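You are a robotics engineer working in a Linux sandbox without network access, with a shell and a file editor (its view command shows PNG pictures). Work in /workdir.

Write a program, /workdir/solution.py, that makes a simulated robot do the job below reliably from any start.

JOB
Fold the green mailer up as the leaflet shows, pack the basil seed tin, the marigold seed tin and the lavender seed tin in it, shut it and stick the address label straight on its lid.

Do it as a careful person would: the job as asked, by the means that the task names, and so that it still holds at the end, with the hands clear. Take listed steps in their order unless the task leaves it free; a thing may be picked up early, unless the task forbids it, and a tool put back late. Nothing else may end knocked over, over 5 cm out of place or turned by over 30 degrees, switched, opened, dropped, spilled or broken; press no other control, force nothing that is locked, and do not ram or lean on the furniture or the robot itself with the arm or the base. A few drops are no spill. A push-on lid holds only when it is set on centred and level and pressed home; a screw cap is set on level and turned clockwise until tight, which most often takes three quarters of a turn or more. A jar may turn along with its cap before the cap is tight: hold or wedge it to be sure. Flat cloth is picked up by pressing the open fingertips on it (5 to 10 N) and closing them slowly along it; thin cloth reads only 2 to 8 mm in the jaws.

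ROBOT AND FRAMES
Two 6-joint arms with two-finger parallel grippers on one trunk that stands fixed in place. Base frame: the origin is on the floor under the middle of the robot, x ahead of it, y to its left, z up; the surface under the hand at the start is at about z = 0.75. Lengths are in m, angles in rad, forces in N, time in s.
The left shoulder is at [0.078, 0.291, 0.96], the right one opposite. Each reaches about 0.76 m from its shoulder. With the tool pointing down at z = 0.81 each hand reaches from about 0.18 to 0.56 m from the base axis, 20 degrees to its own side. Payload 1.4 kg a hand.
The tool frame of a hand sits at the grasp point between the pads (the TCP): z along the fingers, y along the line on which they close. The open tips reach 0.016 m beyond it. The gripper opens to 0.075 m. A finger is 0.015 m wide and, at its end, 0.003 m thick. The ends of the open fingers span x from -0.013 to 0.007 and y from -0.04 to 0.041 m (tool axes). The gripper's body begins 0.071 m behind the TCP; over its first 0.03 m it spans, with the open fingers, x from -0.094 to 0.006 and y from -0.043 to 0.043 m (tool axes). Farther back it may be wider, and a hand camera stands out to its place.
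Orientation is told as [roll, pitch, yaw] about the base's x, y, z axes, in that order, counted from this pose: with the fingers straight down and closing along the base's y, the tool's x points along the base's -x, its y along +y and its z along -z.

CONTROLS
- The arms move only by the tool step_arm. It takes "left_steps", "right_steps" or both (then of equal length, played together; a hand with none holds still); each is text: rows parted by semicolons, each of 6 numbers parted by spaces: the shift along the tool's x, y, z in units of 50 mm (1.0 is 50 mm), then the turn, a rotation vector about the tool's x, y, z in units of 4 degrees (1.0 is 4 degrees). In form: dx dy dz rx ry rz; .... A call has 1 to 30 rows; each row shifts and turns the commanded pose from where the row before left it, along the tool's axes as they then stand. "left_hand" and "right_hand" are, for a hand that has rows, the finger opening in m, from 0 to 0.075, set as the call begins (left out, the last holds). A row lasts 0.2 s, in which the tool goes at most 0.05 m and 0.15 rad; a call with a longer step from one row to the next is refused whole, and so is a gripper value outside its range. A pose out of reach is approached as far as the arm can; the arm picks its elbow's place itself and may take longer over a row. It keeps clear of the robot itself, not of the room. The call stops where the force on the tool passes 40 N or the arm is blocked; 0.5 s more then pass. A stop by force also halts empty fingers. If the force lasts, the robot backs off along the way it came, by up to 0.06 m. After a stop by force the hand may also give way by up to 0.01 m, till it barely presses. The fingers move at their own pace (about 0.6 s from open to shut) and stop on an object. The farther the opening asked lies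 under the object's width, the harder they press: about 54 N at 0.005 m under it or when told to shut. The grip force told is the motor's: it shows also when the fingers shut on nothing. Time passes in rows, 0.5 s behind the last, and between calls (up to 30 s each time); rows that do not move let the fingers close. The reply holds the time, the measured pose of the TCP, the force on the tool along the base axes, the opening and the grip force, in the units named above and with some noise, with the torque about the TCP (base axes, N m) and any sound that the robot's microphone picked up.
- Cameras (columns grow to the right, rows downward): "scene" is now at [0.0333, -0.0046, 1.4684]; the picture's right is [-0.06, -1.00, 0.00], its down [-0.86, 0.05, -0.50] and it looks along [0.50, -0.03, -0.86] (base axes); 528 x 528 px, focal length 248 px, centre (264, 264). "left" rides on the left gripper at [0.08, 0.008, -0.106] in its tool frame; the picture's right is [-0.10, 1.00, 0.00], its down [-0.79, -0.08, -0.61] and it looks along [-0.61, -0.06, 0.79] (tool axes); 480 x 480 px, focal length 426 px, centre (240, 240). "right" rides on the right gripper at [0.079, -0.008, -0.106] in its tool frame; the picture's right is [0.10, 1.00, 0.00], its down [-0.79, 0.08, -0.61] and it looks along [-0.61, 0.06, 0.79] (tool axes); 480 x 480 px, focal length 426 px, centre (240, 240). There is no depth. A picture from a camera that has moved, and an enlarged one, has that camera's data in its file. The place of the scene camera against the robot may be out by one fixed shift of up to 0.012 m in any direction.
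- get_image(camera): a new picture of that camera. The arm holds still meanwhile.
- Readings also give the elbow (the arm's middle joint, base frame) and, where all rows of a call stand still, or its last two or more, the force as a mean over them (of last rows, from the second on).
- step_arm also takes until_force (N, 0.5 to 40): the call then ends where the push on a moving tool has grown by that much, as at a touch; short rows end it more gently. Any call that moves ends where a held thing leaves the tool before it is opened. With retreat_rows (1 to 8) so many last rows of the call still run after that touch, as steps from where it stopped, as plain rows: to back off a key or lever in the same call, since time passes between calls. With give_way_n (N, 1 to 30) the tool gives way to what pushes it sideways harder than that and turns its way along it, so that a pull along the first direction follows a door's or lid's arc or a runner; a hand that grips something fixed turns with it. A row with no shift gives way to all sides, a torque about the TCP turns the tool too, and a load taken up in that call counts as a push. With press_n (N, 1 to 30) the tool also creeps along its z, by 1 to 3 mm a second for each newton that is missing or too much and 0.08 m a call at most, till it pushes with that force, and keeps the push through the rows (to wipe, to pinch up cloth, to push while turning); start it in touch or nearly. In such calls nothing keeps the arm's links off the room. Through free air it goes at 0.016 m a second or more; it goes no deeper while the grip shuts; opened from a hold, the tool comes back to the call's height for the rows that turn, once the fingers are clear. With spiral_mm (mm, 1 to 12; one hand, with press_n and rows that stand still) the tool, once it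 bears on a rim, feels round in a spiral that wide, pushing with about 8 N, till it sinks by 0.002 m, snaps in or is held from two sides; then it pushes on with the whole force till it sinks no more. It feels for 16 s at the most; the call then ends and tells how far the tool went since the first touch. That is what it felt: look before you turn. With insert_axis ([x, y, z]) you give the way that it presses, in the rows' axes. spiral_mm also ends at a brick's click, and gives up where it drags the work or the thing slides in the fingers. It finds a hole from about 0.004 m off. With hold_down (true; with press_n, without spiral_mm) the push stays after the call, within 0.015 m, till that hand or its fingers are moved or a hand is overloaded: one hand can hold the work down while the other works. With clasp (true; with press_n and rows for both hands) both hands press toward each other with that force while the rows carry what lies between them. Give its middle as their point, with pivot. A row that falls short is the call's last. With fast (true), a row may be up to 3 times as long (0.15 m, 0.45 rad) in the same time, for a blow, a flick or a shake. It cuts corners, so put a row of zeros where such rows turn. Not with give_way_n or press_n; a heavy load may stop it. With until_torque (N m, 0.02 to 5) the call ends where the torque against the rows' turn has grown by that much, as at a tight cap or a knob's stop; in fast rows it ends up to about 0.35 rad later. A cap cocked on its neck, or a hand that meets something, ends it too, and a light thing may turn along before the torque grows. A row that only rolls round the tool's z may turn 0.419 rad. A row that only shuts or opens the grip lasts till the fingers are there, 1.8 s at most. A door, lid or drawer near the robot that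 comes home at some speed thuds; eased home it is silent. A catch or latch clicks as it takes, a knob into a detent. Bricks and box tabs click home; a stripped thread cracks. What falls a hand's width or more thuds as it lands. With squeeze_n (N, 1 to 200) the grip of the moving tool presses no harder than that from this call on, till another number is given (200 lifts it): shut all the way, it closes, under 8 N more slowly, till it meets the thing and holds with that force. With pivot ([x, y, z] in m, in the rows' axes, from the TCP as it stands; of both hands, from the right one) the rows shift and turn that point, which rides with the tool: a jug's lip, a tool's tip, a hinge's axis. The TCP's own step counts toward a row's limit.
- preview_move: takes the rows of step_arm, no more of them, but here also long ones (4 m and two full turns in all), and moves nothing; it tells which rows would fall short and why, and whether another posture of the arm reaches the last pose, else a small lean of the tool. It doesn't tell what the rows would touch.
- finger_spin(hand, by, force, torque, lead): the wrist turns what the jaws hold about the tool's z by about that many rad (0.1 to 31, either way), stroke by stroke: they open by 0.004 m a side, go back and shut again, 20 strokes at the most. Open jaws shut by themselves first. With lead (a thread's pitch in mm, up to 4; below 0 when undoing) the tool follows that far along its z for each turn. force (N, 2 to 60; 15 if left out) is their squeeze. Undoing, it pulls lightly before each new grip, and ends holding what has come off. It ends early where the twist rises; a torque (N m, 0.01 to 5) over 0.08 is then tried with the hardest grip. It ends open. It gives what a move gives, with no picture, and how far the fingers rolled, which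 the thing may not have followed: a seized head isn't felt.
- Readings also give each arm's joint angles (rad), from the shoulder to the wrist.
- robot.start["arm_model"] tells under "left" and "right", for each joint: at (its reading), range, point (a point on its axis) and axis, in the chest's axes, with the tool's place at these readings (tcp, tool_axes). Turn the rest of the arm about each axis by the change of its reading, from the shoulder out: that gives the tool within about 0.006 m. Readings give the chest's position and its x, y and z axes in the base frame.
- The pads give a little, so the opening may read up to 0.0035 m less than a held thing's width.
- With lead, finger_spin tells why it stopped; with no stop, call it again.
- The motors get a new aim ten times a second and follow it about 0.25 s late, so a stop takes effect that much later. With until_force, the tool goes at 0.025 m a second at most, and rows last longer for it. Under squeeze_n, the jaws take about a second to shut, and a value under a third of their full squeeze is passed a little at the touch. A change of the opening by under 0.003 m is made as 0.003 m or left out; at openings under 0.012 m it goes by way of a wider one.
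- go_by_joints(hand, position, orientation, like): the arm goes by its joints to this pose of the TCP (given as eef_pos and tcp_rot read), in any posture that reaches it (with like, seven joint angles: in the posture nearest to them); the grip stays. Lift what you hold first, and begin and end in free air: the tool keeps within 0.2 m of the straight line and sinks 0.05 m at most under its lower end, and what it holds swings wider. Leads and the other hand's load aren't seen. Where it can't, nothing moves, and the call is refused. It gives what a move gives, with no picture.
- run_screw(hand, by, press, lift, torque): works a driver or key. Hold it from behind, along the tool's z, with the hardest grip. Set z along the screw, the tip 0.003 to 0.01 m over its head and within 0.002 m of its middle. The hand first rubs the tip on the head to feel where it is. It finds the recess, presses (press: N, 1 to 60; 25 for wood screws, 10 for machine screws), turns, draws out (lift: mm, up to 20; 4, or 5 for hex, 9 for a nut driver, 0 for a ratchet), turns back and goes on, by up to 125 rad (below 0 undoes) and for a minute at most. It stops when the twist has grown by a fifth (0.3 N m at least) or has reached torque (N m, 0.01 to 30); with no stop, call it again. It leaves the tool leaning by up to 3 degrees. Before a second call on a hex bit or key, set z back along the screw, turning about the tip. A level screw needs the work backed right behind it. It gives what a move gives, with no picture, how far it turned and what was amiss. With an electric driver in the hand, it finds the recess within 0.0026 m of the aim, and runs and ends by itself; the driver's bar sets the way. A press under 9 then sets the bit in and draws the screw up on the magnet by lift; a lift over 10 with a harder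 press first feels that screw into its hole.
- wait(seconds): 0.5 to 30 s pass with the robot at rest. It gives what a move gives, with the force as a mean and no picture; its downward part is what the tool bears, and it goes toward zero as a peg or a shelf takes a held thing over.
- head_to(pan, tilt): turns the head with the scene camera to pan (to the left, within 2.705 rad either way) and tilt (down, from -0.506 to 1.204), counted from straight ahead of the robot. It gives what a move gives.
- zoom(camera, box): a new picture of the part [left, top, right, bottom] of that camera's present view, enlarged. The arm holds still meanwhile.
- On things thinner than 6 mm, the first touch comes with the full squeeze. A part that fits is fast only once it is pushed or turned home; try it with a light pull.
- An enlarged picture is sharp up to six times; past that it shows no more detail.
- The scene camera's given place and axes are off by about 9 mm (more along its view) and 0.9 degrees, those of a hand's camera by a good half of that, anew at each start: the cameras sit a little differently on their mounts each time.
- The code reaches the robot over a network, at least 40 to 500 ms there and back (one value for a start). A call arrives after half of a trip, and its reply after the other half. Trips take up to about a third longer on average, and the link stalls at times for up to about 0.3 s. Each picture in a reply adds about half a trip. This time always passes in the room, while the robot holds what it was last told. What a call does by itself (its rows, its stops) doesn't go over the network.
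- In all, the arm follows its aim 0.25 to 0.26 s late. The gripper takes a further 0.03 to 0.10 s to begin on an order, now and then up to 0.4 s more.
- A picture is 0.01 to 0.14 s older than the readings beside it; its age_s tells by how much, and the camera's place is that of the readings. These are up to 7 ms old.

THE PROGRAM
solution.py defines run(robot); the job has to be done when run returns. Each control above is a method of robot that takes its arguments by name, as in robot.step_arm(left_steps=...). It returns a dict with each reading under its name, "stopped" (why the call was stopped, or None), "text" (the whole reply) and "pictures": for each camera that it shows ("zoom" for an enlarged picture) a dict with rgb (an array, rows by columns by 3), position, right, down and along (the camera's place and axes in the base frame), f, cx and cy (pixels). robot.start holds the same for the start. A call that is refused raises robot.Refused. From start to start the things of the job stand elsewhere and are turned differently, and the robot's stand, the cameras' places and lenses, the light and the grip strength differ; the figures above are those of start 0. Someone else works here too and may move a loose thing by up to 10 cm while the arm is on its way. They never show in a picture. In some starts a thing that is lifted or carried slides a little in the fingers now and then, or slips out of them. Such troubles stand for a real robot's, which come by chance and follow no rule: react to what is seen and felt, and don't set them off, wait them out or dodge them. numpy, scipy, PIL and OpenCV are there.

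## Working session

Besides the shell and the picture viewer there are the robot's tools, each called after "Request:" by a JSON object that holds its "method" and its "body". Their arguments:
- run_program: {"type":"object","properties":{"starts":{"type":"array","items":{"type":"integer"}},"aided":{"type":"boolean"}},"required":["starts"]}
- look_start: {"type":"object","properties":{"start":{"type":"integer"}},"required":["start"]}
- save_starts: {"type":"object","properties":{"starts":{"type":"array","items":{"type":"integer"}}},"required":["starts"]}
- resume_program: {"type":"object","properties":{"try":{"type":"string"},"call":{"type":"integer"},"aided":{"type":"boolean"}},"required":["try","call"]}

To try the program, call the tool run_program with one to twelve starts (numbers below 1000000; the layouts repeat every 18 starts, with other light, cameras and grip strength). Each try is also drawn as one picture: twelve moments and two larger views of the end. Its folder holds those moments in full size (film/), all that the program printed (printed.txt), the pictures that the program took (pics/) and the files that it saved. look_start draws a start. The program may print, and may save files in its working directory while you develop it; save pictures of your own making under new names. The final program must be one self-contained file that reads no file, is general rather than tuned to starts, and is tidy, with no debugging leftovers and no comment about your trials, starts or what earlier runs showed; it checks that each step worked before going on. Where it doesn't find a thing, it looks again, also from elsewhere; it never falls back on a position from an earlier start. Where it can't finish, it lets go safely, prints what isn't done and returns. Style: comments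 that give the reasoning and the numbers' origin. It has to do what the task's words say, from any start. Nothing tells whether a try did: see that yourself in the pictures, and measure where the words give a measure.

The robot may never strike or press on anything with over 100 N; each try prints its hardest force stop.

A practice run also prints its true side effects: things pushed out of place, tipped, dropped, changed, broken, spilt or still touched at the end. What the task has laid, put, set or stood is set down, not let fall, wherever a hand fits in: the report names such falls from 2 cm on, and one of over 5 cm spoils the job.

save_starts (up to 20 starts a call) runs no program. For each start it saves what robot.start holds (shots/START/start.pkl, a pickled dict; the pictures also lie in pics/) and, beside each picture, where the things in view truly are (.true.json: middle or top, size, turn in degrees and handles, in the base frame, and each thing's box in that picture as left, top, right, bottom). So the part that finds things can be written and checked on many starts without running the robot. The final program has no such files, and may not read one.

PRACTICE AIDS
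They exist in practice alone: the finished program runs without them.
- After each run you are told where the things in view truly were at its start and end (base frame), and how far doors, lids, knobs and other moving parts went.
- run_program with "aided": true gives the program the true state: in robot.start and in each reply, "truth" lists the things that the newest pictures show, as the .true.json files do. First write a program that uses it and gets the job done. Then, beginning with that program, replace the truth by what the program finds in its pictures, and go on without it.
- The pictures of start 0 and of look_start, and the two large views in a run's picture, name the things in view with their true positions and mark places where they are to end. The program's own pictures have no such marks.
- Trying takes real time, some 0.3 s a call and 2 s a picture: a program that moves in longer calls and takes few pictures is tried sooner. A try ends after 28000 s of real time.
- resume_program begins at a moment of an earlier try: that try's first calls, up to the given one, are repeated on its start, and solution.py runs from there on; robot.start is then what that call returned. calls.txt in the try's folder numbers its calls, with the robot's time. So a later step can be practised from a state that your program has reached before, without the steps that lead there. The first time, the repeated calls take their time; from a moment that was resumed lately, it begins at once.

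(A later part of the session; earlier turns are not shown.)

```bash
cd /workdir; cat src/e_job.py
```

```text
# ---------------------------------------------------------------- the job

CARD = .6, 4  # card reads about 1.5 in the jaws, and empty jaws read 0


class Moved(Exception):
    """The mailer has been put elsewhere for a step, which has to begin with a new look."""


class Worker(Watcher):
    """Moves in the box frame."""

    def go(self, side, goal, width=None):
        self.travel(side, self.frame @ goal, self.blocks(), width)

    def to(self, side, *goals, **options):
        self.move({side: [self.frame @ goal for goal in goals]}, **options)

    def force_to(self, side, goals, limit, **options):
        self.follow({side: [self.frame @ goal for goal in goals]}, limit, **options)

    def at(self, side):
        return inverse(self.frame) @ self.hands[side].wanted

    def reach(self, side, goal):
        """Along the fingers to a pose close to something: the last of the way slowly."""
        self.to(side, goal @ back_off(12))
        self.settle(side, rounds=2)
        self.to(side, goal, step=4, keep=True)

    def lift_off(self, side, height=70):
        self.press(side, 0 * Z, rows=3)
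        self.to(side, shift(0, 0, height) @ self.at(side))

    def let_go_floor(self, side):
        self.press(side, 0 * Z, rows=3)
        self.to(side, shift(0, 0, 15) @ self.at(side) @ back_off(65))

    def set_down(self, side, goal, width, force, above=65):
        """Puts the fingertips on the card and presses."""
        self.go(side, shift(0, 0, above) @ goal, width)
        if not self.hands[-side].push.any():
            self.glance()
        self.to(side, shift(0, 0, 7) @ goal)
        self.settle(side)
        self.to(side, goal, step=4, keep=True)
        self.press(side, -force * Z)

    def hold(self, role, above=65):
        self.set_down(role.side, role.tip, 0, role.force, above)

    def pinch(self, side, what):
        self.grip(side, 0)
        log(self, 'pinched', side)  #D
        if not CARD[0] < self.hands[side].width < CARD[1]:
            raise Trouble(f"the jaws did not get hold of the {what}")

    def place_for(self, *parts):
        """The best team for each part of a step. If the arms lack room, the mailer is moved instead."""
        placer, now = Placer(self.arms, self.things.values(), self.edge, self.angles), place_of(self.frame)
        rating, chosen = placer.cast(parts, now)
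        if rating > (.6 if self.moves < 2 else .25 if self.moves < 4 else 0):
            say('place', now.round(), '%.2f' % rating)  #D
            return chosen
        goal, best = placer.best(parts, now)
        say('place', now.round(), '%.2f' % rating, goal.round(), '%.2f' % best)  #D
        if rating > .6 * best:
            return chosen
        if not best or self.moves > 7:
            raise Trouble("there is no place on the table at which the arms reach")
        by_wall = self.angles["front"] > 60 and self.angles["lid"] < 70
        way, team = placer.way(now, goal, wall_grips(self.angles["front"]) if by_wall else drag_grips(self.angles))
        (self.carry if by_wall else self.drag)(box_frame(*way.T), *team)
        raise Moved

    def best_way(self, side, ways, width, thing):
        """ways holds lists of poses (base frame) for taking something off a thing; the key of the one with the most room."""
        placer = Placer(self.arms, [self.things[name] for name in self.things if name != thing], self.edge, self.angles)
        roles = [Role(side, [(inverse(self.frame) @ tip, width) for tip in poses], how=key) for key, poses in ways.items()]
        rating, chosen = placer.cast([alone(*roles)], place_of(self.frame))
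        say('way %.2f' % rating, chosen and chosen[0][0].how)  #D
        if not chosen:
            raise Trouble(f"the {NAME[side]} hand does not reach the {thing}")
        return chosen[0][0].how

    def drag(self, frames, *team):
        """Pressed fingertips take the card along. They creep on it by about 1 mm a second, so the way is
        made briskly, and the soft arms are helped by a level push as great as the table's friction."""
        for role in team:
            self.hold(role, above=40)
        goals = self.joint_goals({role.side: [frame @ role.tip for frame in frames[:0:-3][::-1]] for role in team}, 9)
        for first in [*range(0, len(goals[RIGHT]), 4), -1]:
            runs, pushes = {side: run[first:][:4] for side, run in goals.items()}, {}
            for role in team:
                hand = self.hands[role.side]
                ahead, j = (hand.arm.tip(runs[role.side][-1]) - hand.tip)[:3, 3] * (1, 1, 0), hand.arm.jacobian(hand.q)[0][:3]
                # A hand that has fallen behind is pushed harder, and relieved of the load that its lag adds.
                spring = np.linalg.solve(j / STIFFNESS @ j.T, hand.lag * (1, 1, 0))
                pushes[role.side] = role.force * (.55 * ahead / max(np.linalg.norm(ahead), 6) - Z) + .6 * spring * (1, 1, -1)
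            self.play(runs, pushes=pushes)
            say('    ', first, *[(self.hands[s].lag[:2].round(), self.hands[s].force[2].round()) for s in goals])  #D
        self.frame = frames[-1]
        log(self, 'slid', RIGHT, LEFT)  #D
        self.play({side: run[-1:] * 3 for side, run in goals.items()}, pushes={side: 0 * Z for side in goals})
        self.move({side: shift(0, 0, 40) @ self.hands[side].wanted for side in goals})
        self.park(RIGHT, LEFT)

    def carry(self, frames, role):
        """Held by its front wall and lifted a little, the mailer slides on its far end and nothing digs in."""
        side, ((tip, width), (before, _)) = role.side, role.poses
        self.go(side, before, width)
        self.glance()
        self.to(side, tip)
        self.settle(side)
        self.pinch(side, "front wall")
        self.follow({side: [frame @ shift(0, 0, 4) @ tip for frame in frames[1:]]}, 6, step=12, rows=5, free=Z)
        self.frame = frames[-1]
        self.to(side, tip, keep=True)
        self.settle(side, within=2)
        log(self, 'slid', side)  #D
        self.grip(side, width)
        self.to(side, before)
        self.park(side)

    def pry(self, side, edge, times=1):
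        """Each time leaves more of a bend. The finger with the greater load stays put, and that has to be
        the heel. If the jaws fall shut, the way the hand was drawn tells which finger slid and so how to
        lean it next time."""
        hand, first = self.hands[side], -1
        for _ in range(8):
            self.set_down(side, edge.pry(first), edge.span + 6, PRY_FORCE, above=25)
            before = hand.tip[:3, 3]
            self.grip(side, 0, squeeze=12)
            drawn = (hand.tip[:3, 3] - before) @ self.frame[:3, :3] @ edge.outward
            log(self, 'squeezed %.1f' % drawn, side)  #D
            self.to(side, *[edge.pry(first + tilt) for tilt in (1, 2, 3, 4, 5, 7)], keep=True)
            if hand.width > 28:
                self.to(side, edge.pry(first + 29), step=7, keep=True)
                self.call("wait", seconds=1.5)
            if hand.width > 28:
                times -= 1
            elif CARD[0] < hand.width < CARD[1]:
                times = 0  # the flap has shot up between the jaws
            else:
                first += .8 if drawn > 2 else -.8
            log(self, 'pried', side)  #D
            self.press(side, 0 * Z, rows=3)
            self.to(side, shift(0, 0, 25) @ self.at(side), widths={side: edge.span + 12}, step=4)
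            log(self, 'pry rest', side)  #D
            if not times:
                return
        raise Trouble("the edge of a flap could not be pried up")

    def get_under(self, side, edge):
        """Feels for the table beside the pried edge, then slides a fingertip just above it under the edge."""
        self.go(side, edge.lift(-9, 35), edge.opening)
        self.to(side, edge.lift(-9, 6))
        self.settle(side)
        self.to(side, edge.lift(-9, -2), step=4, keep=True)
        z = float(np.clip(-self.hands[side].lag[2], -1, 6))
        log(self, 'touch z=%.1f' % z, side)  #D
        self.to(side, edge.lift(-9, z), keep=True)
        self.force_to(side, [edge.lift(4, z)], 4, step=4, free=Z)
        self.settle(side, free=Z)
        log(self, 'under', side)  #D


class Job(Worker):
    def __init__(self, robot):
        super().__init__(robot)
        self.packed, self.labelled, self.moves, self.wing_bends = {}, False, 0, {}

    def fold_front(self):
        workers = [edge.role(side, (edge.lift(-9, 0), 40), (front_arc(edge, 90), 40), (front_arc(edge, 150), 40))
                   for edge in FRONT_EDGES for side in (LEFT, RIGHT) if side * edge.point[0] > 0]
        holders = [role for side in (RIGHT, LEFT) for role in holds(side, [(side * 60, 20, 2)], 16, {"front": 150})]
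        (worker, holder), = self.place_for(teams(workers, holders))
        side, edge, angle = worker.side, worker.how, self.angles["front"]
        say('   ', NAME[side], edge.point, edge.upright.round(2), edge.slope, 'holder', holder.tip[:3, 2].round(2), holder.tip[:3, 0].round(2))  #D
        self.hold(holder)
        if angle < 14:
            self.pry(side, edge, 2 if angle < 9 else 1)
        if angle < 30:
            self.get_under(side, edge)
        else:
            self.go(side, front_arc(edge, angle - 20) @ back_off(50), edge.opening)
            self.reach(side, front_arc(edge, angle - 20))
        self.force_to(side, [front_arc(edge, a) for a in np.arange(149, max(10, angle - 20), -5)[::-1]], 12)
        self.settle(side, 12)
        snap(self, 'set', side, -side)  #D
        self.call("wait", seconds=10)
        self.to(side, *[front_arc(edge, a) for a in range(130, 69, -10)])
        self.to(side, shift(0, -10, 50) @ self.at(side))
        self.angles["front"] = 86
        self.lift_off(-side)
        self.park(side, -side)

    def take_flat_lid(self):
        """One finger lifts tuck, lid and back wall from below, until the jaws can slide on over the tuck."""
        def rim(angles):
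            return apply(panel_poses(angles)["tuck"], edge.point)

        def lifted(back, deep, width=40):
            _, y, z = rim({"back": back, "lid": .72 * back, "tuck": max(self.angles["tuck"], 14)})
            tip = edge.lift(edge.point[1] - y, z)
            return tip @ shift(0, np.sign(tip[1, 1]) * (40 - width) / 2, deep)

        edge = TUCK_EDGE
        height = rim(self.angles)[2]
        if height > 130:
            grasp = lid_grasp(self.angles["back"], self.angles["lid"])
            wide = shift(*(rim(self.angles) - rim({**self.angles, "tuck": 0})) / 2) @ grasp
            self.go(RIGHT, wide @ back_off(80), 56)
            self.to(RIGHT, wide, grasp)
            return self.pinch(RIGHT, "lid")
        if height < 9:
            self.pry(RIGHT, edge)
        first = max(2, (height - rim({"tuck": self.angles["tuck"]})[2]) / 5 - 3)  # the rim rises by about 5 for each degree of the back wall
        if height < 35:
            self.get_under(RIGHT, edge)
        else:
            self.go(RIGHT, lifted(first, -40), edge.opening)
        self.force_to(RIGHT, [lifted(a, 8) for a in np.linspace(first, 26, 5)], 4, step=12, rows=3)
        snap(self, 'lifted', RIGHT, LEFT, at=(0, 120, 60))  #D
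        self.to(RIGHT, lifted(26, 58), step=8)
        self.settle(RIGHT)
        self.to(RIGHT, lifted(26, 58, 10), widths={RIGHT: 12}, step=6)
        self.pinch(RIGHT, "lid")

    def fold_back(self):
        worker = TUCK_EDGE.role(RIGHT, (TUCK_EDGE.lift(-9, 0), 40), (lid_grasp(30, 22), 40), (lid_grasp(150, -80), 2))
        (_, holder), = self.place_for(teams([worker], holds(LEFT, [(x, -17, 2) for x in (0, -40, 40)], 16, {"front": 88, "back": 150, "lid": -80})))
        self.hold(holder)
        self.take_flat_lid()
        # Pulled straight, back wall and lid tell how far from the floor's crease the jaws hold.
        x = self.at(RIGHT)[0, 3]
        self.force_to(RIGHT, [lid_grasp(60, 0, x)], 6, step=10)
        self.press(RIGHT, self.frame[:3, :3] @ (0, 3, 5))
        held = inverse(self.frame) @ self.hands[RIGHT].tip
        y = FLOOR_Y + np.hypot(held[1, 3] - FLOOR_Y, held[2, 3] - MID)
        say('felt', x, y)  #D
        self.press(RIGHT, 0 * Z, rows=2)

        def holding(*keys):
            return [lid_grasp(back, lid, x, y) for back, lid in along(keys, 6)]

        keys = [(60, 0), (110, -48), (150, -80)]
        self.force_to(RIGHT, holding(*keys), 12, step=10)
        self.settle(RIGHT, 12)
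        log(self, 'set', RIGHT, LEFT)  #D
        self.call("wait", seconds=10)
        self.to(RIGHT, *holding(keys[-1], (88, -38)))
        log(self, 'back', RIGHT)  #D
        self.grip(RIGHT, 40)
        self.to(RIGHT, self.at(RIGHT) @ back_off(75))
        self.angles.update(back=86, lid=-38)
        self.lift_off(LEFT)
        self.park(RIGHT, LEFT)

    def fold_ear(self, side, wall):
        def sweep(first, last):
            return [ear_push(side, wall, a, self.angles[wall]) for a in np.linspace(first, last, 2 + int(abs(last - first) / 10))]

        now = self.angles[wall + " ear", side]
        poses = sweep(min(now, 60) - 21, 155)
        # The leaning fingers have to pass behind an ear that is bent back.
        poses[0] = shift(0, np.sign(PANELS[wall][1][1]) * max(0, -10 - now) / 2, 0) @ poses[0]
        worker = Role(side, [(tip, 0) for tip in (poses[0] @ back_off(65), *poses[::6], poses[-1])])
        (_, holder), = self.place_for(teams([worker], holds(-side, [(-side * 25, 0, 2), (-side * 50, 0, 2)], 12, self.angles)))
        self.hold(holder)
        self.go(side, poses[0] @ back_off(65), 0)
        self.reach(side, poses[0])
        log(self, 'behind', side)  #D
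        self.force_to(side, poses[1:], 6, rows=3)
        self.settle(side, 6)
        log(self, 'ear', side)  #D
        self.call("wait", seconds=10)
        self.to(side, *[shift(0, 0, 13 - tip[2, 3]) @ tip for tip in sweep(145, 65)])
        self.to(side, self.at(side) @ back_off(55))
        self.angles[wall + " ear", side] = 88
        self.lift_off(-side)
        self.park(side, -side)

    def stand_wall(self, side, wall):
        now = self.angles[wall]
        self.go(side, ear_grasp(side, wall, now) @ back_off(45), 36)
        self.reach(side, ear_grasp(side, wall, now))
        self.pinch(side, "ear")
        self.force_to(side, [ear_grasp(side, wall, a) for a in np.linspace(now, 94, 5)], 6)
        self.settle(side, 6)
        log(self, 'stood', side)  #D
        self.grip(side, 30)
        self.to(side, self.at(side) @ back_off(45))
        self.angles[wall] = 88
        log(self, 'left', side)  #D

    def place_for_side(self, side):
        """The roles of the other hand: on the floor while the wall is rolled, and farther off while it is pressed home."""
        roller = side_edge(side).role(side, (rim_push(side, 9, 6, 9), 0), (face_push(side, 160), 0), (inner_grasp(side, 60, 45), 0),
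                                      (straddle(side, 10, 44, 36, 74), 74), (straddle(side, 90, 18, 0, 7), 7))
        presser = Role(side, [(ridge_press(side, swing, 30), 58) for swing in (82, 0)], 24)
< truncated lines 304-347 >
...2, ("inner", side): 78})
        log(self, 'let go', side)  #D

    def close_side(self, side):
        first = shift(side * 8, 0, 0) @ straddle(side, 18, 40, 36, 74)
        self.go(side, first @ back_off(60), 74)
        self.reach(side, first)
        self.force_to(side, [straddle(side, outer, 37, 36, 74) for outer in range(20, 91, 10)], 6, rows=3)
        log(self, 'upright', side)  #D
        for key in along([(37, 36, 74), (37, 36, 56), (35, 25, 42), (26, 16, 36), (24, 7, 24), (24, 0, 7)], 2):
            self.force_to(side, [straddle(side, 90, *key)], 8, step=4, rows=3, widths={side: key[2]})
        self.grip(side, 0)
        log(self, 'squeezed', side, -side)  #D
        self.angles.update({("outer", side): 90, ("top", side): 90, ("inner", side): 90})

    def press_home(self, side, holder):
        self.press(side, -4 * Z)
        self.let_go_floor(-side)
        self.hold(holder, above=40)
        log(self, 'far hold', -side)  #D
        for width in (14, 28, 43, 58):
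            self.force_to(side, [ridge_press(side, 0, 34, width)], 5, step=4, rows=4, widths={side: width}, pushes={side: 0 * Z})
        log(self, 'opened', side)  #D
        self.force_to(side, [ridge_press(side, swing, 35) for swing in (20, 40, 60, 82)], 5, rows=3)
        outward = 3 * side * self.frame[:3, 0]
        self.press(side, outward)
        snap(self, 'swung', side, at=(side * 90, 0, 30), half=120)  #D
        self.click_home(side)

    def click_home(self, side):
        outward = 3 * side * self.frame[:3, 0]
        self.clicks = 0
        self.to(side, ridge_press(side, 82, 26), step=3, keep=True)
        for force in (12, 20, 26, 32):
            if self.clicks < 2:
                self.press(side, outward - force * Z)
                log(self, 'f%d' % force, side)  #D
        self.lift_off(side, 50)
        self.lift_off(-side, 50)
        self.park(side, -side)

    def fold_side(self, side):
        near, far = self.place_for_side(side)
        self.hold(near)
        for wall in ("front", "back"):
            if self.angles[wall] < 84:
                self.stand_wall(side, wall)
        if self.angles["outer", side] < 22:
            self.lift_outer_wall(side)
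        self.close_side(side)
        self.press_home(side, far)

    @property
    def opened(self):
        return 180 - self.angles["back"] - self.angles["lid"]

    def lid_team(self, side, out, *more):
        first = over_tuck(side, out, self.opened, 0)
        taker = Role(side, [(tip, 60) for tip in (first @ back_off(55), first, tuck_grasp(side, out))] + [(tip, 2) for tip in more])
        return [(taker, Role(-side, [(ridge_hold(-side, -22), 0)], 14))]

    def take_lid(self, side, out):
        """One hand holds the tray down, the other pulls the lid upright and pinches its tuck."""
        poses = [over_tuck(side, out, opened, self.angles["tuck"]) for opened in np.linspace(self.opened, 90, 5)]
        self.set_down(-side, ridge_hold(-side, -22), 0, 14, above=40)
        self.go(side, poses[0] @ back_off(55), 60)
        self.to(side, *poses, tuck_grasp(side, out))
        self.settle(side)
        self.pinch(side, "lid")
        snap(self, 'lid', side, -side, at=(0, 40, 100))  #D
        self.angles["lid"], self.angles["tuck"] = 90 - self.angles["back"], 0

    def fold_wing(self, side):
        def sweep(first, last):
            return [wing_push(side, a) for a in np.linspace(first, last, 2 + int(abs(last - first) / 10))]

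        # A crease keeps about 0.64 of any further bend. A wing has to rest at 90 to pass between side wall and tuck.
        now = self.angles["wing", side]
        bend = min(172, self.wing_bends[side] + (90 - now) / .64) if side in self.wing_bends and now > 60 else 146
        poses = sweep(min(now, 85) - 28, bend)
        pusher = Role(side, [(tip, 0) for tip in (poses[0] @ back_off(45), *poses[::6], poses[-1])])
        self.place_for(self.lid_team(-side, 42), [(pusher, Role(-side, [(tuck_grasp(-side, 42), 2)]))])
        self.take_lid(-side, 42)
        self.press(-side, -7 * Z)
        self.lift_off(side, 25)
        self.go(side, poses[0] @ back_off(45))
        self.reach(side, poses[0])
        log(self, 'behind', side, -side)  #D
        self.force_to(side, poses[1:], 6, rows=3)
        self.settle(side, 6)
        snap(self, 'wing', side, -side, at=(0, 40, 100))  #D
        self.call("wait", seconds=10)
        self.wing_bends[side] = bend
        self.to(side, *sweep(bend - 10, 60))
        self.to(side, self.at(side) @ back_off(45))
        self.angles["wing", side] = 88
        self.press(-side, 0 * Z, rows=3)
        self.grip(-side, 55)
        self.to(-side, self.at(-side) @ back_off(55))
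        self.park(side, -side)

    def fold_tuck(self, side):
        keys = [(90, 0), (105, 40), (135, 85), (160, 122), (174, 144)]
        self.place_for(self.lid_team(side, 20, *[tuck_grasp(side, 20, *key) for key in keys[2::2]]))
        self.take_lid(side, 20)
        self.force_to(side, [tuck_grasp(side, 20, *key) for key in along(keys, 3)], 6, step=10, rows=3)
        self.settle(side, 6)
        snap(self, 'tuck', side, -side, at=(0, 40, 100))  #D
        self.call("wait", seconds=10)
        self.to(side, *[tuck_grasp(side, 20, *key) for key in along([keys[-1], (135, 82)], 4)])
        self.grip(side, 35)
        self.to(side, self.at(side) @ back_off(50))
        self.angles.update(lid=-45, tuck=82)
        self.lift_off(-side, 40)
        self.park(side, -side)

    def find_tin(self, name):
        self.see_tray(self.overview())
        found = find_tins(self.zoom(self.tray[:3, 3] + TRAY_RIM * Z, 130), self.tray[:3, 3], 90, TRAY_FLOOR)
        if name not in found:
            raise Trouble(f"the {name} tin is not in view")
        return found[name]

    def holds_tin(self):
        return 2 * TIN_RADIUS - 6 < self.hands[LEFT].width < 2 * TIN_RADIUS + 2

    def put_tin(self, place):
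        self.move({LEFT: shift(0, 0, 22) @ place})
        self.settle(LEFT)
        self.move({LEFT: shift(0, 0, -2) @ place}, step=5, keep=True)
        self.grip(LEFT, 50)
        self.move({LEFT: shift(0, 0, 70) @ place}, keep=True)

    def pack_tin(self, name):
        hand, place = self.hands[LEFT], TIN_PLACES[name]
        self.place_for(alone(Role(LEFT, [(shift(0, 0, z) @ tip, 50) for tip in TIN_PLACES.values() for z in (0, 75)])))
        foot = self.find_tin(name)
        grasps = {a: tin_grasp(foot, apply(turn(Z, a), unit([*(hand.arm.foot - foot[:2]), 0]))) for a in (0, 30, -30, 60, -60, 90, -90)}
        grasp = grasps[self.best_way(LEFT, {a: [tip, shift(0, 0, 55) @ tip] for a, tip in grasps.items()}, 64, "tray")]
        self.travel(LEFT, shift(0, 0, 50) @ grasp, self.blocks(), 64)
        tinlog(self, 'over', name)  #D
        self.move({LEFT: shift(0, 0, 20) @ grasp})
        self.settle(LEFT)
        self.move({LEFT: grasp}, step=6, keep=True)
        self.grip(LEFT, 0, squeeze=25)
        tinlog(self, 'tin', name)  #D
        try:
            self.move({LEFT: shift(0, 0, 55) @ grasp})
            if self.holds_tin():
                self.go(LEFT, shift(0, 0, 75) @ place)
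                self.glance()
        except Trouble:
            if self.holds_tin():
                self.travel(LEFT, shift(0, 0, 55) @ grasp, self.blocks())
                self.put_tin(grasp)
            raise
        if not self.holds_tin():
            raise Trouble("the tin is not in the jaws")
        tinlog(self, 'above', name)  #D
        self.put_tin(self.frame @ place)
        tinlog(self, 'left', name)  #D
        self.park(LEFT)

    def shut_parts(self, side):
        first = shift(0, 12, 0) @ lid_push(side, self.opened, 72, 0)
        held = [first @ back_off(62), first, lid_push(side, 90, 72, 0), lid_push(side, 50, 72, -8), lid_push(side, *wedge(50, 126))]
        holding = ridge_hold(-side, -30)
        return ([(Role(side, [(tip, 60) for tip in held]), Role(-side, [(holding, 0), (shift(0, 0, 8) @ holding @ back_off(70), 0)], 14))],
                alone(Role(side, [(lid_push(side, *key), key[1]) for key in ((0, 60, 0), wedge(19, 126))], 12)))

    def shut(self, side):
        def through(*keys):
            for key in keys:
                self.force_to(side, [lid_push(side, *key)], 4, step=5, rows=6, widths={side: key[1]})
                log(self, str(np.round(key)), side)  #D
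                if np.linalg.norm(self.hands[side].lag) > 14 or self.hands[side].width > key[1] + 7:
                    raise Trouble("the lid did not follow")

        # The open mailer is the easier to move, so the place has to suit the label as well.
        self.place_for(*self.shut_parts(side), *self.label_parts())
        self.set_down(-side, ridge_hold(-side, -30), 0, 14, above=40)
        poses = [lid_push(side, opened, 72, np.interp(opened, [54, 75], [-8, 0])) for opened in np.linspace(self.opened, 54, 10)]
        self.go(side, shift(0, 12, 0) @ poses[0] @ back_off(62), 72)
        self.to(side, shift(0, 12, 0) @ poses[0], *poses)
        self.grip(side, 72, squeeze=10)
        through((53, 62, -10), (52, 52, -10), *[wedge(50, tuck) for tuck in (84, 100, 114, 126)])
        snap(self, 'wedge', side, -side, at=(0, 0, 70), half=130)  #D
        self.press(-side, 0 * Z, rows=3)
        self.to(-side, shift(0, 0, 8) @ self.at(-side), shift(0, 0, 8) @ self.at(-side) @ back_off(70))
        through(*[wedge(opened, 126) for opened in (42, 34, 26, 19)])
        snap(self, 'in', side, at=(0, 0, 70), half=130)  #D
        through(wedge(19, 104), (18, 42, 18), (15, 52, 6), (8, 60, 0), (0, 60, 0))
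        self.press(side, -12 * Z)
        log(self, 'pressed', side)  #D
        self.grip(side, 60)
        self.lift_off(side, 50)
        self.angles.update(lid=90, tuck=90)
        self.park(side, -side)

    def label_grip(self):
        return self.best_way(RIGHT, {grip: label_peel(self.label, grip) for grip in LABEL_GRIPS}, 30, "feeder")

    def label_parts(self):
        grip = self.label_grip()
        first, last = label_lay(45, grip), label_lay(3, grip)
        layer = Role(RIGHT, [(first, 2), (last, 2), (last @ back_off(50), 12)])
        return [(layer, Role(LEFT, [(lid_touch(LEFT, 0, 12), 0)], 10))], alone(Role(LEFT, [(lid_touch(LEFT, 0, y), 0) for y in (36, -38)], 8))

    def stick_label(self):
        """The label's far end is put on the lid first, and the rest is lowered onto it."""
        def laid(slope):
            return label_lay(slope, grip)

        self.see_feeder(self.overview())
        self.place_for(*self.label_parts())
        grip = self.label_grip()
        before, grasp, *lifting = label_peel(self.label, grip)
        self.travel(RIGHT, before, self.blocks(), 30)
        lablog(self, 'before')  #D
        self.move({RIGHT: grasp @ back_off(12)})
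        self.settle(RIGHT)
        self.move({RIGHT: grasp}, step=6, keep=True)
        self.grip(RIGHT, 0)
        log(self, 'label pinched', RIGHT)  #D
        self.move({RIGHT: lifting}, step=8)
        lablog(self, 'lifted %s' % (grip,))  #D
        self.go(RIGHT, shift(0, 0, 50) @ laid(47))
        lablog(self, 'above')  #D
        self.to(RIGHT, shift(0, 0, 15) @ laid(47))
        self.settle(RIGHT)
        for slope in (47, 35, 22, 14, 9):
            self.to(RIGHT, laid(slope), step=5, keep=True)
            self.settle(RIGHT, 2, rounds=1)
        lablog(self, 'laid')  #D
        self.labelled = True
        self.go(LEFT, shift(0, 0, 40) @ lid_touch(LEFT, 0, 12), 0)
        self.reach(LEFT, lid_touch(LEFT, 0, 12))
        self.press(LEFT, -10 * Z)
        self.grip(RIGHT, 14)
        self.to(RIGHT, *[shift(0, -way, .3 * way) @ laid(9) for way in (8, 20, 40)], step=6)
        self.to(RIGHT, self.at(RIGHT) @ back_off(40))
        self.park(RIGHT)
        for y in (36, -12, -38):
            self.lift_off(LEFT, 15)
            self.to(LEFT, shift(0, 0, 15) @ lid_touch(LEFT, 0, y), lid_touch(LEFT, 0, y), step=8)
            self.press(LEFT, -8 * Z)
        self.lift_off(LEFT, 40)
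        self.park(LEFT)
        lablog(self, 'done')  #D

    def duties(self):
        """The steps in the leaflet's order: what is to be done, whether it is, and the method with its arguments."""
        angles, shut = self.angles, self.opened < 5
        yield "fold up the front wall", angles["front"] > (72 if angles["back"] < 20 else 55), self.fold_front
        yield "fold up the back wall", angles["back"] > (72 if angles["front ear", RIGHT] < 20 else 55), self.fold_back
        for side in (RIGHT, LEFT):
            for wall in ("front", "back"):
                yield f"fold in the {NAME[side]} {wall} ear", angles[wall + " ear", side] > 75, self.fold_ear, side, wall
        for side in (RIGHT, LEFT):
            roll = angles["top", side] + angles["inner", side]
            yield f"crease the {NAME[side]} inner wall", roll > 65, self.crease_roll, side
            yield f"roll over the {NAME[side]} side wall", roll > 172, self.fold_side, side
        for side in (LEFT, RIGHT):
            yield f"fold in the {NAME[side]} wing", shut or angles["wing", side] > (72 if angles["tuck"] > 65 else 86.5), self.fold_wing, side
        yield "fold in the tuck", shut or angles["tuck"] > 65, self.fold_tuck, RIGHT
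        for name in TIN_PLACES:
            yield f"pack the {name} tin", name in self.packed, self.pack_tin, name
        yield "shut the lid", shut, self.shut, LEFT
        yield "stick on the label", self.labelled, self.stick_label

    def withdraw(self):
        """Lets go and backs out the way the fingers went in; a hand that holds the mailer down goes last."""
        for side, hand in sorted(self.hands.items(), key=lambda item: np.linalg.norm(item[1].push)):
            if np.abs(hand.q - PARKED).max() < .1:
                continue
            self.play({side: [hand.q] * 4}, {side: min(hand.width + 12, 75)}, {side: 0 * Z}, squeeze_n=200)
            for goal in (shift(0, 0, 10) @ hand.tip @ back_off(55), shift(0, 0, 45) @ hand.tip):
                try:
                    self.move({side: goal})
                    break
                except Trouble:
                    continue
        self.look(parked=False)
        self.park(RIGHT, LEFT)

    def work(self):
        """Does the first step that is not done, looks at what came of it, and so on."""
        tries = {}
        while True:
            self.look()
            what, _, step, *arguments = next((duty for duty in self.duties() if not duty[1]), (None, None, None))
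            if not what:
                return
            if tries.get(what, 0) == MAX_TRIES:
                raise Trouble(f"could not {what}")
            begin(self, what)  #D
            try:
                step(*arguments)
            except Moved:
                self.moves += 1
                continue
            except Trouble as trouble:
                print(f"While trying to {what}: {trouble}")
                log(self, 'TROUBLE %s' % trouble, RIGHT, LEFT)  #D
                self.withdraw()
            tries[what], self.moves = tries.get(what, 0) + 1, 0
```

```bash
cd /workdir; sed -n 300,350p src/e_job.py; cat src/e_eyes.py
```

```text
        """The roles of the other hand: on the floor while the wall is rolled, and farther off while it is pressed home."""
        roller = side_edge(side).role(side, (rim_push(side, 9, 6, 9), 0), (face_push(side, 160), 0), (inner_grasp(side, 60, 45), 0),
                                      (straddle(side, 10, 44, 36, 74), 74), (straddle(side, 90, 18, 0, 7), 7))
        presser = Role(side, [(ridge_press(side, swing, 30), 58) for swing in (82, 0)], 24)
        near = holds(-side, [(-side * 25, 0, 2), (-side * 50, 0, 2)], 18, self.angles)
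        far = [Role(-side, [(ridge_hold(-side), 0)], 10)] if self.angles["outer", -side] > 80 else holds(-side, [(-side * 125, 0, 2)], 10, self.angles)
        return [team[1] for team in self.place_for(teams([roller], near), teams([presser], far))]

    def crease_roll(self, side):
        self.hold(self.place_for_side(side)[0])
        if self.angles["top", side] + self.angles["inner", side] < 15:
            self.pry(side, side_edge(side))
        beside = rim_push(side, 9, 6, 9)
        self.go(side, shift(0, 0, 35) @ beside, 0)
        self.to(side, shift(0, 0, 6) @ beside)
        self.settle(side)
        self.to(side, shift(0, 0, -5) @ beside, step=4, keep=True)
        z = float(np.clip(-3 - self.hands[side].lag[2], -3, 3))
        log(self, 'touch z=%.1f' % z, side)  #D
        self.to(side, shift(0, 0, z) @ beside, keep=True)
        self.force_to(side, [shift(0, 0, z) @ rim_push(side, 9, 6)], 4, step=4, free=Z)
        self.press(side, -4 * side * self.frame[:3, 0])
        self.force_to(side, [rim_push(side, roll, 6) for roll in range(15, 51, 7)], 8)
        log(self, 'r50', side)  #D
        # From 60 degrees on the rim can slide up the finger, which is then safe from slipping over it.
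        self.force_to(side, [rim_push(side, *key) for key in along([(50, 6), (62, 9), (80, 20)], 2)], 8, step=5)
        log(self, 'r78', side)  #D
        self.force_to(side, [face_push(side, roll) for roll in (105, 116, 127, 138, 149, 160)], 8, rows=3, pushes={side: 0 * Z})
        log(self, 'r160', side)  #D
        self.call("wait", seconds=10)
        self.to(side, *[face_push(side, roll) for roll in range(145, 69, -15)])
        self.to(side, self.at(side) @ back_off(45))
        self.angles["inner", side] = 87
        log(self, 'released', side)  #D
        self.lift_off(-side)
        self.park(side, -side)

    def lift_outer_wall(self, side):
        self.go(side, inner_grasp(side, 0, 86) @ back_off(45), 36)
        self.reach(side, inner_grasp(side, 0, 86))
        self.pinch(side, "inner wall")
        self.force_to(side, [inner_grasp(side, *key) for key in along([(0, 86), (60, 45)], 7)], 6, rows=3)
        log(self, 'lifted', side)  #D
        self.call("wait", seconds=6)
        self.to(side, *[inner_grasp(side, *key) for key in along([(60, 45), (28, 78)], 4)])
        self.grip(side, 30)
        self.to(side, self.at(side) @ back_off(40))
        self.angles.update({("outer", side): 32, ("inner", side): 78})
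        log(self, 'let go', side)  #D

    def close_side(self, side):


# ---------------------------------------------------------------- keeping track

WORKPLACE = np.array([420, -60, TABLE_Z])  # the middle of what the two arms reach


class Watcher(Body):
    """Knows the room. frame and angles are the mailer as it was last seen, or as a step should have left it."""

    def __init__(self, robot):
        super().__init__(robot)
        self.arms = {side: hand.arm for side, hand in self.hands.items()}
        self.frame, self.angles, self.calibration = None, dict.fromkeys(PANELS, 0), None
        # Until the table has been seen, the hands keep above anything that may stand on it.
        self.table, self.things = block((700, 0, TABLE_Z + 30), (1000, 3000, 200)), {}

    def blocks(self):
        mailer = [] if self.frame is None else mailer_blocks(self.frame, self.angles)
        return [self.table, *ROBOT, *self.things.values(), *mailer]

    def park(self, *sides):
        for side in sides:
            if np.abs(self.hands[side].goal - PARKED).max() > .01:
                self.travel(side, PARKED, self.blocks())

    def zoom(self, point, half):
        """An enlarged scene picture that spans half to either side of a point."""
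        lens, seen = self.robot.start["pictures"]["scene"], apply(inverse(self.calibration.scene), point)
        size = len(lens["rgb"])
        radius = int(np.clip(half * lens["f"] / seen[2], size / 12, size / 2))
        u, v = np.clip(seen[:2] / seen[2] * lens["f"] + (lens["cx"], lens["cy"]), radius, size - radius).astype(int).tolist()
        data = self.robot.zoom(camera="scene", box=[u - radius, v - radius, u + radius, v + radius])["pictures"]["zoom"]
        self.last = data  #D
        return Picture(data, self.calibration.scene)

    def overview(self):
        return self.zoom(WORKPLACE, 660)

    def hand_picture(self, side):
        """A picture of the hand's camera, and the joint readings that go with it."""
        arm, data = self.arms[side], self.robot.get_image(camera=NAME[side])["pictures"][NAME[side]]
        q = arm.refine(camera_pose(data) @ inverse(arm.lens) @ TIP, self.hands[side].q)
        q = q - PLAY * self.hands[side].lead / SLACK
        self.last = data  #D
        return Picture(data, arm.camera(q)), q

    def sight_blank(self):
        """Finds the flat blank with the scene camera, and tells whether it still lies where it lay."""
        for _ in range(3):
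            frame = find_mailer(self.overview(), {}, range(-180, 180, 6))
            picture = self.zoom(apply(frame, (0, 60, 0)), 290)
            frame, _ = refine_mailer(picture, frame, {}, [], (20, 12, 6, 3))
            fit = fit_camera(picture, frame, 12)
            if fit:
                frame = box_frame(*place_of(self.calibration.scene @ inverse(fit[0])))
                if self.frame is not None and (gap(frame, self.frame) < np.array([4, 1])).all():
                    return True
                self.calibration.new_place(frame, *fit)
                self.frame = self.calibration.frame
                return False
        raise Trouble("the flat mailer is not in view")

    def calibrate(self, side):
        """The readings put a hand up to 25 mm from where it is, so each arm views the blank from many sides."""
        for _ in range(3):
            known = len(self.calibration.views)
            for q in survey_views(self.arms[side], self.frame, self.obstacles(side, self.blocks()), 16):
                try:
                    self.travel(side, q, self.blocks())
                except Trouble:
                    continue
                self.call("wait", seconds=.5)
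                picture, q = self.hand_picture(side)
                fit = fit_camera(picture, self.frame, 45 if len(self.calibration.views) < known + 3 else 20)
                callog(self, side, picture, q, fit)  #D
                if fit:
                    self.calibration.add(side, q, *fit)
                    self.frame = self.calibration.frame
            self.park(side)
            count = len(self.calibration.views)
            if not self.sight_blank():
                self.calibration.forget(known, count)
                self.frame = self.calibration.frame
            elif count - known >= 10:
                return
        raise Trouble(f"the {NAME[side]} arm could not be measured against the mailer")

    def see_room(self):
        """The table's edge, and what the arms and the mailer have to keep away from."""
        picture = self.overview()
        self.edge = find_table_edge(picture, self.frame)
        self.table = block((self.edge + 500, 0, TABLE_Z - 50), (1000, 3000, 100))
        self.things["leaflet"] = block((find_leaflet(picture, self.frame) + 70, 0, TABLE_Z + 150), (140, 1000, 400))
        self.see_tray(picture)
        self.see_feeder(picture)

    def see_tray(self, picture):
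        self.tray = find_tray(picture)
        self.things["tray"] = block(self.tray @ shift(0, 0, 20), (TRAY_SIDE + 6, TRAY_SIDE + 6, 42))

    def see_feeder(self, picture):
        rough, _ = find_label(picture, WORKPLACE, 650, TABLE_Z + FEEDER_TOP)
        self.label, _ = find_label(self.zoom(rough[:3, 3], 110), rough[:3, 3], 90, TABLE_Z + FEEDER_TOP)
        self.things["feeder"] = block(self.label @ shift(24, 0, -FEEDER_TOP / 2), (145, 120, FEEDER_TOP))

    def survey(self):
        self.park(RIGHT, LEFT)
        self.call("head_to", pan=-.08, tilt=1.05)  # toward the workplace
        self.calibration = Calibration(self.arms, camera_pose(self.robot.get_image(camera="scene")["pictures"]["scene"]))
        self.sight_blank()
        self.see_room()
        for side in (RIGHT, LEFT):
            self.calibrate(side)
        self.see_room()

    def view_mailer(self):
        self.watched = apply(self.frame, (0, 50, 40)), 270
        picture = self.zoom(*self.watched)
        self.was_green = cv2.dilate(picture.green.astype(np.uint8), disc(6 * picture.scale(self.watched[0]))) > 0
        return picture

    def glance(self):
        """Someone may move the mailer while a hand is on its way. The arms hide some green, but add none."""
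        picture = self.zoom(*self.watched)
        scale = picture.scale(self.watched[0])
        near = cv2.dilate(picture.silhouette(self.frame, self.angles).astype(np.uint8), disc(40 * scale)) > 0
        area = tidy(picture.green & near & ~self.was_green, 0, 1.5).sum() / scale ** 2
        glancelog(self, area)  #D
        if area > 250:
            raise Trouble("the mailer has been moved")
```

```bash
cd /workdir; cat src/c_sight.py; cat dev/trk.py
```

```text
# ---------------------------------------------------------------- seeing the mailer

def blobs(mask):
    """The connected parts of a mask, the largest first."""
    count, labels, stats, _ = cv2.connectedComponentsWithStats(mask.astype(np.uint8))
    return [labels == k for k in 1 + np.argsort(-stats[1:, cv2.CC_STAT_AREA])[:12]]


def disc(radius):
    return cv2.getStructuringElement(cv2.MORPH_ELLIPSE, (2 * int(round(radius)) + 1,) * 2)


def tidy(mask, bridge, speck):
    """Closes gaps and then drops specks, each up to the given radius in pixels."""
    return cv2.morphologyEx(cv2.morphologyEx(mask.astype(np.uint8), cv2.MORPH_CLOSE, disc(bridge)), cv2.MORPH_OPEN, disc(speck)) > 0


def sample(image, pixels):
    return map_coordinates(image, [pixels[..., 1], pixels[..., 0]], order=1, mode="nearest")


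class Picture:
    """place is the camera's pose in the base frame, with z along its view."""

    def __init__(self, data, place):
        self.place, self.f, self.centre = place, data["f"], np.array([data["cx"], data["cy"]]) - .5
        self.rgb = cv2.GaussianBlur(np.asarray(data["rgb"], np.float32), (0, 0), .7)
        red, self.level, blue = np.moveaxis(self.rgb, -1, 0)
        self.excess = self.level - (red + blue) / 2
        # The card reads about 0.35 on this scale in light and in shade, table and robot 0 or less.
        self.green = (self.level - np.maximum(red, blue)) / (self.level + 15) > .1

    def project(self, points, place=None):
        seen = apply(inverse(self.place if place is None else place), points)
        return self.centre + self.f * seen[..., :2] / np.maximum(seen[..., 2:], 1)

    def cast(self, pixels, z):
        """The points at height z that are seen at these pixels."""
        pixels = np.asarray(pixels, float)
        rays = np.concatenate([(pixels - self.centre) / self.f, np.ones_like(pixels[..., :1])], -1) @ self.place[:3, :3].T
        return self.place[:3, 3] + rays * (z - self.place[2, 3]) / rays[..., 2:]

    def scale(self, point):
        """Pixels per mm at a point."""
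        return self.f / apply(inverse(self.place), point)[2]

    def shows(self, pixels):
        return ((pixels > 3) & (pixels < len(self.rgb) - 4)).all(-1)

    def top_view(self, xs, ys, z):
        """Colours on a level grid; rows go with xs and columns with ys."""
        pixels = self.project(np.stack(np.broadcast_arrays(xs[:, None], ys, z), -1)).astype(np.float32)
        return cv2.remap(self.rgb, pixels, None, cv2.INTER_LINEAR)

    def mailer(self):
        """The largest green patch; the card's tan cut edges are bridged."""
        found = blobs(tidy(self.green, 2, 1))
        if not found:
            raise Trouble("the mailer is not in view")
        return found[0]

    def silhouette(self, frame, angles):
        poses, mask = panel_poses(angles), np.zeros(self.green.shape, np.uint8)
        for name, (_, _, _, outline) in PANELS.items():
            cv2.fillConvexPoly(mask, np.int32(self.project(apply(frame @ poses[name], outline)) * 8), 1, shift=3)
        return mask > 0


def blank_map():
    """The number of the panel at each mm of the flat blank, whose origin is at (300, 300)."""
    ys, xs = np.mgrid[-300:300, -300:300]
    numbers = np.full(xs.shape, -1)
    for number, (_, _, _, outline) in enumerate(PANELS.values()):
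        inside = [(b[0] - a[0]) * (ys - a[1]) >= (b[1] - a[1]) * (xs - a[0]) for a, b in zip(outline, np.roll(outline, -1, 0))]
        numbers[np.all(inside, 0)] = number
    return numbers


BLANK = blank_map()


def panel_at(points):
    index = np.clip(np.rint(np.nan_to_num(points[..., :2])) + 300, 0, 599).astype(int)
    return BLANK[index[..., 1], index[..., 0]]


def edge_samples():
    """Points 6 apart round each panel: the panel's number, the point, the edge's direction, and whether it is cut."""
    rows = []
    for number, (_, _, _, outline) in enumerate(PANELS.values()):
        for a, b in zip(outline, np.roll(outline, -1, 0)):
            count = int(np.linalg.norm(b - a) / 6)
            rows += [(number, a + (b - a) * (k + .5) / count, unit(b - a)) for k in range(count)]
    numbers, points, directions = map(np.array, zip(*rows))
    beyond, names = panel_at(points + 1.2 * np.cross(directions, Z)), list(PANELS)
    hinged = [b >= 0 and (PANELS[names[a]][0] == names[b] or PANELS[names[b]][0] == names[a]) for a, b in zip(numbers, beyond)]
    return numbers, points, directions, ~np.array(hinged)


EDGE_PANEL, EDGE_POINT, EDGE_DIRECTION, EDGE_CUT = edge_samples()


def stacked_poses(angles):
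    return np.array(list(panel_poses(angles).values()))


def carried(poses, points):
    """Each point moved by its own pose."""
    return np.einsum("nij,nj->ni", poses[:, :3, :3], points) + poses[:, :3, 3]


class Edges:
    """The edges of the mailer that a camera should see, and what its picture has near them.
    camera is that camera's pose in the box frame."""

    def __init__(self, picture, camera, angles, radius):
        poses, eye = stacked_poses(angles), camera[:3, 3]
        undo = np.linalg.inv(poses)
        eyes = apply(undo, eye[None])

        def first_card(points):
            """How far along the ray to each point (1 is at the point) it first meets the card."""
            rays = apply(undo, points) - eyes
            way = (MID - eyes[..., 2]) / np.where(np.abs(rays[..., 2]) < 1e-9, 1e-9, rays[..., 2])
            return np.where(panel_at(eyes + way[..., None] * rays) == np.arange(len(poses))[:, None], way, np.inf).min(0)

        # The green ends at the rim of the face that is turned to the camera.
        facing = np.sign(eyes[:, 0, 2] - MID)[EDGE_PANEL]
        flat = EDGE_POINT + np.outer(facing, Z)
        points = carried(poses[EDGE_PANEL], flat)
        rays = points - eye
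        depth = np.linalg.norm(rays, axis=1)
        outward = np.cross(rays, carried(poses[EDGE_PANEL], flat + EDGE_DIRECTION) - points) * facing[:, None]
        outward /= np.linalg.norm(outward, axis=1)[:, None]
        pixels = picture.project(points, camera)
        outer = np.isinf(first_card(points + 2 * outward)) & np.isinf(first_card(points + 4.5 * outward))
        keep = (first_card(points) > 1 - 3 / depth) & picture.shows(pixels) & (outer | EDGE_CUT)
        normals = picture.project(points + outward, camera) - pixels
        self.panel, self.flat, self.outer, self.pixels = EDGE_PANEL[keep], flat[keep], outer[keep], pixels[keep]
        self.normals = normals[keep] / np.linalg.norm(normals[keep], axis=1)[:, None]

        # Across an outer edge the green ends. Across an inner one, it is broken by the tan cut or changes its shade.
        offsets = np.arange(-radius - 1.5, radius + 1.6, .5)
        lines = self.pixels[:, None] + offsets[:, None] * self.normals[:, None]
        excess, level = sample(picture.excess, lines), sample(picture.level, lines)
        ending = (excess[:, :-4] - excess[:, 4:]) / (excess.max(1, keepdims=True).clip(0) + 6)
        shading = np.abs(level[:, :-4] - level[:, 4:]) / (level.max(1, keepdims=True) + 10)
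        response = np.where(self.outer[:, None], ending, np.maximum(ending, 1.5 * shading)) * (excess[:, :-4] > .05 * level[:, :-4] + 1)
        offsets = offsets[2:-2]
        best = 1 + (response * np.exp(-.8 * (offsets / radius) ** 2))[:, 1:-1].argmax(1)
        before, self.strength, after = (response[np.arange(len(best)), best + k] for k in (-1, 0, 1))
        self.offsets = offsets[best] + .5 * np.clip(.5 * (before - after) / np.minimum(before - 2 * self.strength + after, -1e-6), -1, 1)
        self.picture, self.found = picture, self.strength > np.where(self.outer, .25, .15)

    def misses(self, camera, angles, which):
        """How far (pixels) the edges of a mailer in this state lie from those that were found."""
        pixels = self.picture.project(carried(stacked_poses(angles)[self.panel[which]], self.flat[which]), camera)
        return ((pixels - self.pixels[which]) * self.normals[which]).sum(1) - self.offsets[which]


def fit_camera(picture, frame, reach):
    """The camera's pose in the box frame from the outline of the flat blank, which is sought within reach
    pixels, and the covariance of that pose (as a nudge in the box frame). None if the outline does not fit."""
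    camera = inverse(frame) @ picture.place
    for radius in [r for r in (45, 45, 30, 20, 12, 8, 5, 3, 3) if r <= reach]:
        edges = Edges(picture, camera, {}, radius)
        which = edges.outer & edges.found
        if which.sum() < 25:
            return None
        fit = least_squares(lambda x: np.r_[edges.misses(nudge(x) @ camera, {}, which), x * (.1 if radius > 10 else .01)],
                            np.zeros(6), loss="cauchy", f_scale=max(.4, radius / 5))
        camera = nudge(fit.x) @ camera
    if (np.abs(fit.fun[:-6]) < 1).sum() < max(25, .7 * which.sum()):
        return None
    # Neighbouring points err alike, so each counts as a whole pixel off.
    return camera, np.linalg.inv(fit.jac.T @ fit.jac)


def find_mailer(picture, angles, yaws):
    """A rough frame for the mailer from its green patch alone."""
    patch = picture.mailer()

    def middle(mask):
        return picture.cast(np.argwhere(mask).mean(0)[::-1], TABLE_Z)[:2]

    target, options = middle(patch), []
    for yaw in yaws:
        at = target
        for _ in range(2):
            at = at + target - middle(picture.silhouette(box_frame(*at, yaw), angles))
        options.append(((picture.silhouette(box_frame(*at, yaw), angles) ^ patch).sum(), *at, yaw))
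    return box_frame(*min(options)[1:])


def refine_mailer(picture, frame, angles, free, radii):
    """Frame and the free angles fitted to the edges found within ever smaller radii (pixels)."""
    start = np.r_[place_of(frame), [angles[name] for name in free]]

    def state(x):
        return inverse(box_frame(*x[:3])) @ picture.place, {**angles, **dict(zip(free, x[3:]))}

    x = start
    for radius in radii:
        edges = Edges(picture, *state(x), radius)
        weights = np.where(edges.outer, 1, .6)[edges.found]
        x = least_squares(lambda x: np.r_[edges.misses(*state(x), edges.found) * weights, (x - start) * .03], x,
                          loss="cauchy", f_scale=max(.6, radius / 5), max_nfev=6).x
    return box_frame(*x[:3]), state(x)[1]


def open_hinges(angles):
    """The creases that can still turn, each before those that it carries, with the angles they may have."""
    hinges = {"back": (0, 100), "lid": (-70, 92), "tuck": (-10, 125), "front": (0, 105)}
    for side in (RIGHT, LEFT):
        hinges["wing", side] = -10, 115
        if not rolled(angles, side):
            hinges.update({("front ear", side): (-60, 115), ("back ear", side): (-60, 115), ("outer", side): (0, 84), ("inner", side): (0, 150)})
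    if rolled(angles, RIGHT) and rolled(angles, LEFT):
        del hinges["front"], hinges["back"]
    return hinges


class Tracker:
    """Fits the mailer's frame and angles to a picture. A state is a pair of these."""

    def __init__(self, picture):
        self.picture, self.patch = picture, picture.mailer()
        self.scale = picture.scale(picture.cast(picture.centre, TABLE_Z))
        # Tins and label make holes in the green of a finished tray.
        outline = cv2.findContours(self.patch.astype(np.uint8), cv2.RETR_EXTERNAL, cv2.CHAIN_APPROX_SIMPLE)[0]
        self.filled = cv2.fillPoly(np.zeros(self.patch.shape, np.uint8), outline, 1) > 0

    def unexplained(self, frame, angles):
        return self.picture.silhouette(frame, angles) ^ (self.filled if "front" not in open_hinges(angles) else self.patch)

    def misfit(self, frame, angles):
        """Area that the state gets wrong (in square cm), less a reward for each edge that is where it says."""
        edges = Edges(self.picture, inverse(frame) @ self.picture.place, angles, 1.5 * self.scale)
        return self.unexplained(frame, angles).sum() / self.scale ** 2 / 100 - (np.minimum(edges.strength, .4) - .14).sum()

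    def best(self, frame, angles, changes, guess):
        """The angles after the best of the changes; where the picture does not tell, the guess stands."""
        options = [{**angles, **change} for change in [{}, *changes]]
        return min(options, key=lambda option: self.misfit(frame, option) + sum(min(abs(option[n] - guess[n]), 40) for n in guess) / 40)

    def refined(self, frame, angles, radii):
        return refine_mailer(self.picture, frame, angles, list(open_hinges(angles)), np.array(radii) * self.scale)

    def near(self, frame, angles, guess, reach):
        for name, (low, high) in open_hinges(angles).items():
            values = angles[name] + np.arange(-reach, reach + 1, 4)
            angles = self.best(frame, angles, [{name: a} for a in values if low <= a <= high], guess)
        return self.refined(frame, angles, (4, 2.5))

    def anywhere(self, frame, angles, guess):
        """Tries all the shapes of the lid with its wall and of each side, and then of each single crease."""
        backs = [angles["back"]] if rolled(angles, RIGHT) else range(0, 100, 8)
        angles = self.best(frame, angles, [{"back": back, "lid": lid} for back in backs for lid in range(-64, 92, 8) if back + lid >= 0], guess)
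        for side in (RIGHT, LEFT) if angles["back"] > 50 else ():
            shapes = [(90, 90, 90)] + [(outer, max(0, roll - 90) / 2, min(roll, 45 + roll / 2)) for outer in range(0, 81, 10) for roll in range(0, 181, 12)]
            angles = self.best(frame, angles, [dict(zip([(name, side) for name in ("outer", "top", "inner")], shape)) for shape in shapes], guess)
        return self.near(frame, angles, guess, 180)

    def track(self, frame, guesses):
        """The state that is seen, and the area (square mm) of the greatest part of the picture that it does not explain."""
        def fault(state):
            return sum(blob.sum() for blob in blobs(tidy(self.unexplained(*state), 0, 2 * self.scale))[:1]) / self.scale ** 2

        yaws = place_of(frame)[2] + np.arange(-45, 46, 5)
        states = [refine_mailer(self.picture, start, guess, [], np.array([18, 10, 5]) * self.scale)
                  for guess in guesses for start in (frame, find_mailer(self.picture, guess, yaws))]
        frame, guess = min(states, key=lambda state: self.misfit(*state))
        state = self.near(frame, guess, guess, 24)
        state = self.near(*state, guess, 12)
        for _ in range(2):
            if fault(state) > 120:
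                frame, angles = self.anywhere(*state, guess)
                state = min(state, self.near(*self.refined(frame, angles, (10, 6)), guess, 12), key=lambda state: self.misfit(*state))
        return *state, fault(state)
# tracker on recorded looks: trk.py mode runs...   mode: n nominal, o old state only, f failed step (guess is the next state), m moved
exec(open('/workdir/dev/lib.py').read())
mode=sys.argv[1]; rng=np.random.default_rng(0); bad=[]; ERR={}; FE=[]; T0=time.time(); n=0
for run in sys.argv[2:]:
    E=entries(run,'look'); prev=None
    for i,e in enumerate(E):
        F,a=truth_of(e); F=e['G']@F; P=Picture(e['data'],e['scene']); old=prev or e['angles']; prev=e.get('seen',a)
        if i and all(abs(a[k]-old[k])<3 for k in a) and i%3: continue
        g=[e['angles'],old]; f=e['frame']
        if mode=='o': g=[old]
        if mode=='f':
            if i+1==len(E): continue
            g=[E[i+1]['angles']]
        if mode=='m': f=box_frame(*(place_of(f)+rng.uniform(-1,1,3)*(70,70,20)))
        f,b,fault=Tracker(P).track(f,g); n+=1
        d=np.r_[apply(inverse(F),f[:3,3])[:2],place_of(f)[2]-place_of(F)[2]]; FE.append(d)
        err={k:b[k]-a[k] for k in open_hinges(a) if k[0]!='inner'}; err.update({('roll',s):b['top',s]+b['inner',s]-a['top',s]-a['inner',s] for s in(1,-1)})
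        if 180-a['back']-a['lid']<30: err={k:v for k,v in err.items() if k=='lid'}
        for k,v in err.items():
            if abs(a.get(k,50))>20: ERR.setdefault(k if isinstance(k,str) else k[0],[]).append(v)
        w={k:v for k,v in err.items() if abs(v)>(3 if k[0]=='wing' and a[k]>50 else 5 if k in('front','back','lid') else 10)}
        if w or np.abs(d).max()>3 or fault>120:
            print(run[-6:],i,e['doing'][-16:],d.round(),'fault %.0f'%fault,' '.join('%s %.0f(%+.0f)'%(short(k),a.get(k,0),v) for k,v in w.items())); bad.append(overlay(P,inverse(f)@P.place,b,'%s %d'%(run[-2:],i)))
print(n,'looks %.1fs each'%((time.time()-T0)/n),'frame',np.mean(FE,0),np.std(FE,0),' '.join('%s %.1f±%.1f'%(k,np.median(v),1.48*np.median(np.abs(v-np.median(v)))) for k,v in ERR.items()))
if bad: sheet(bad[:6],cols=3,size=520)
```

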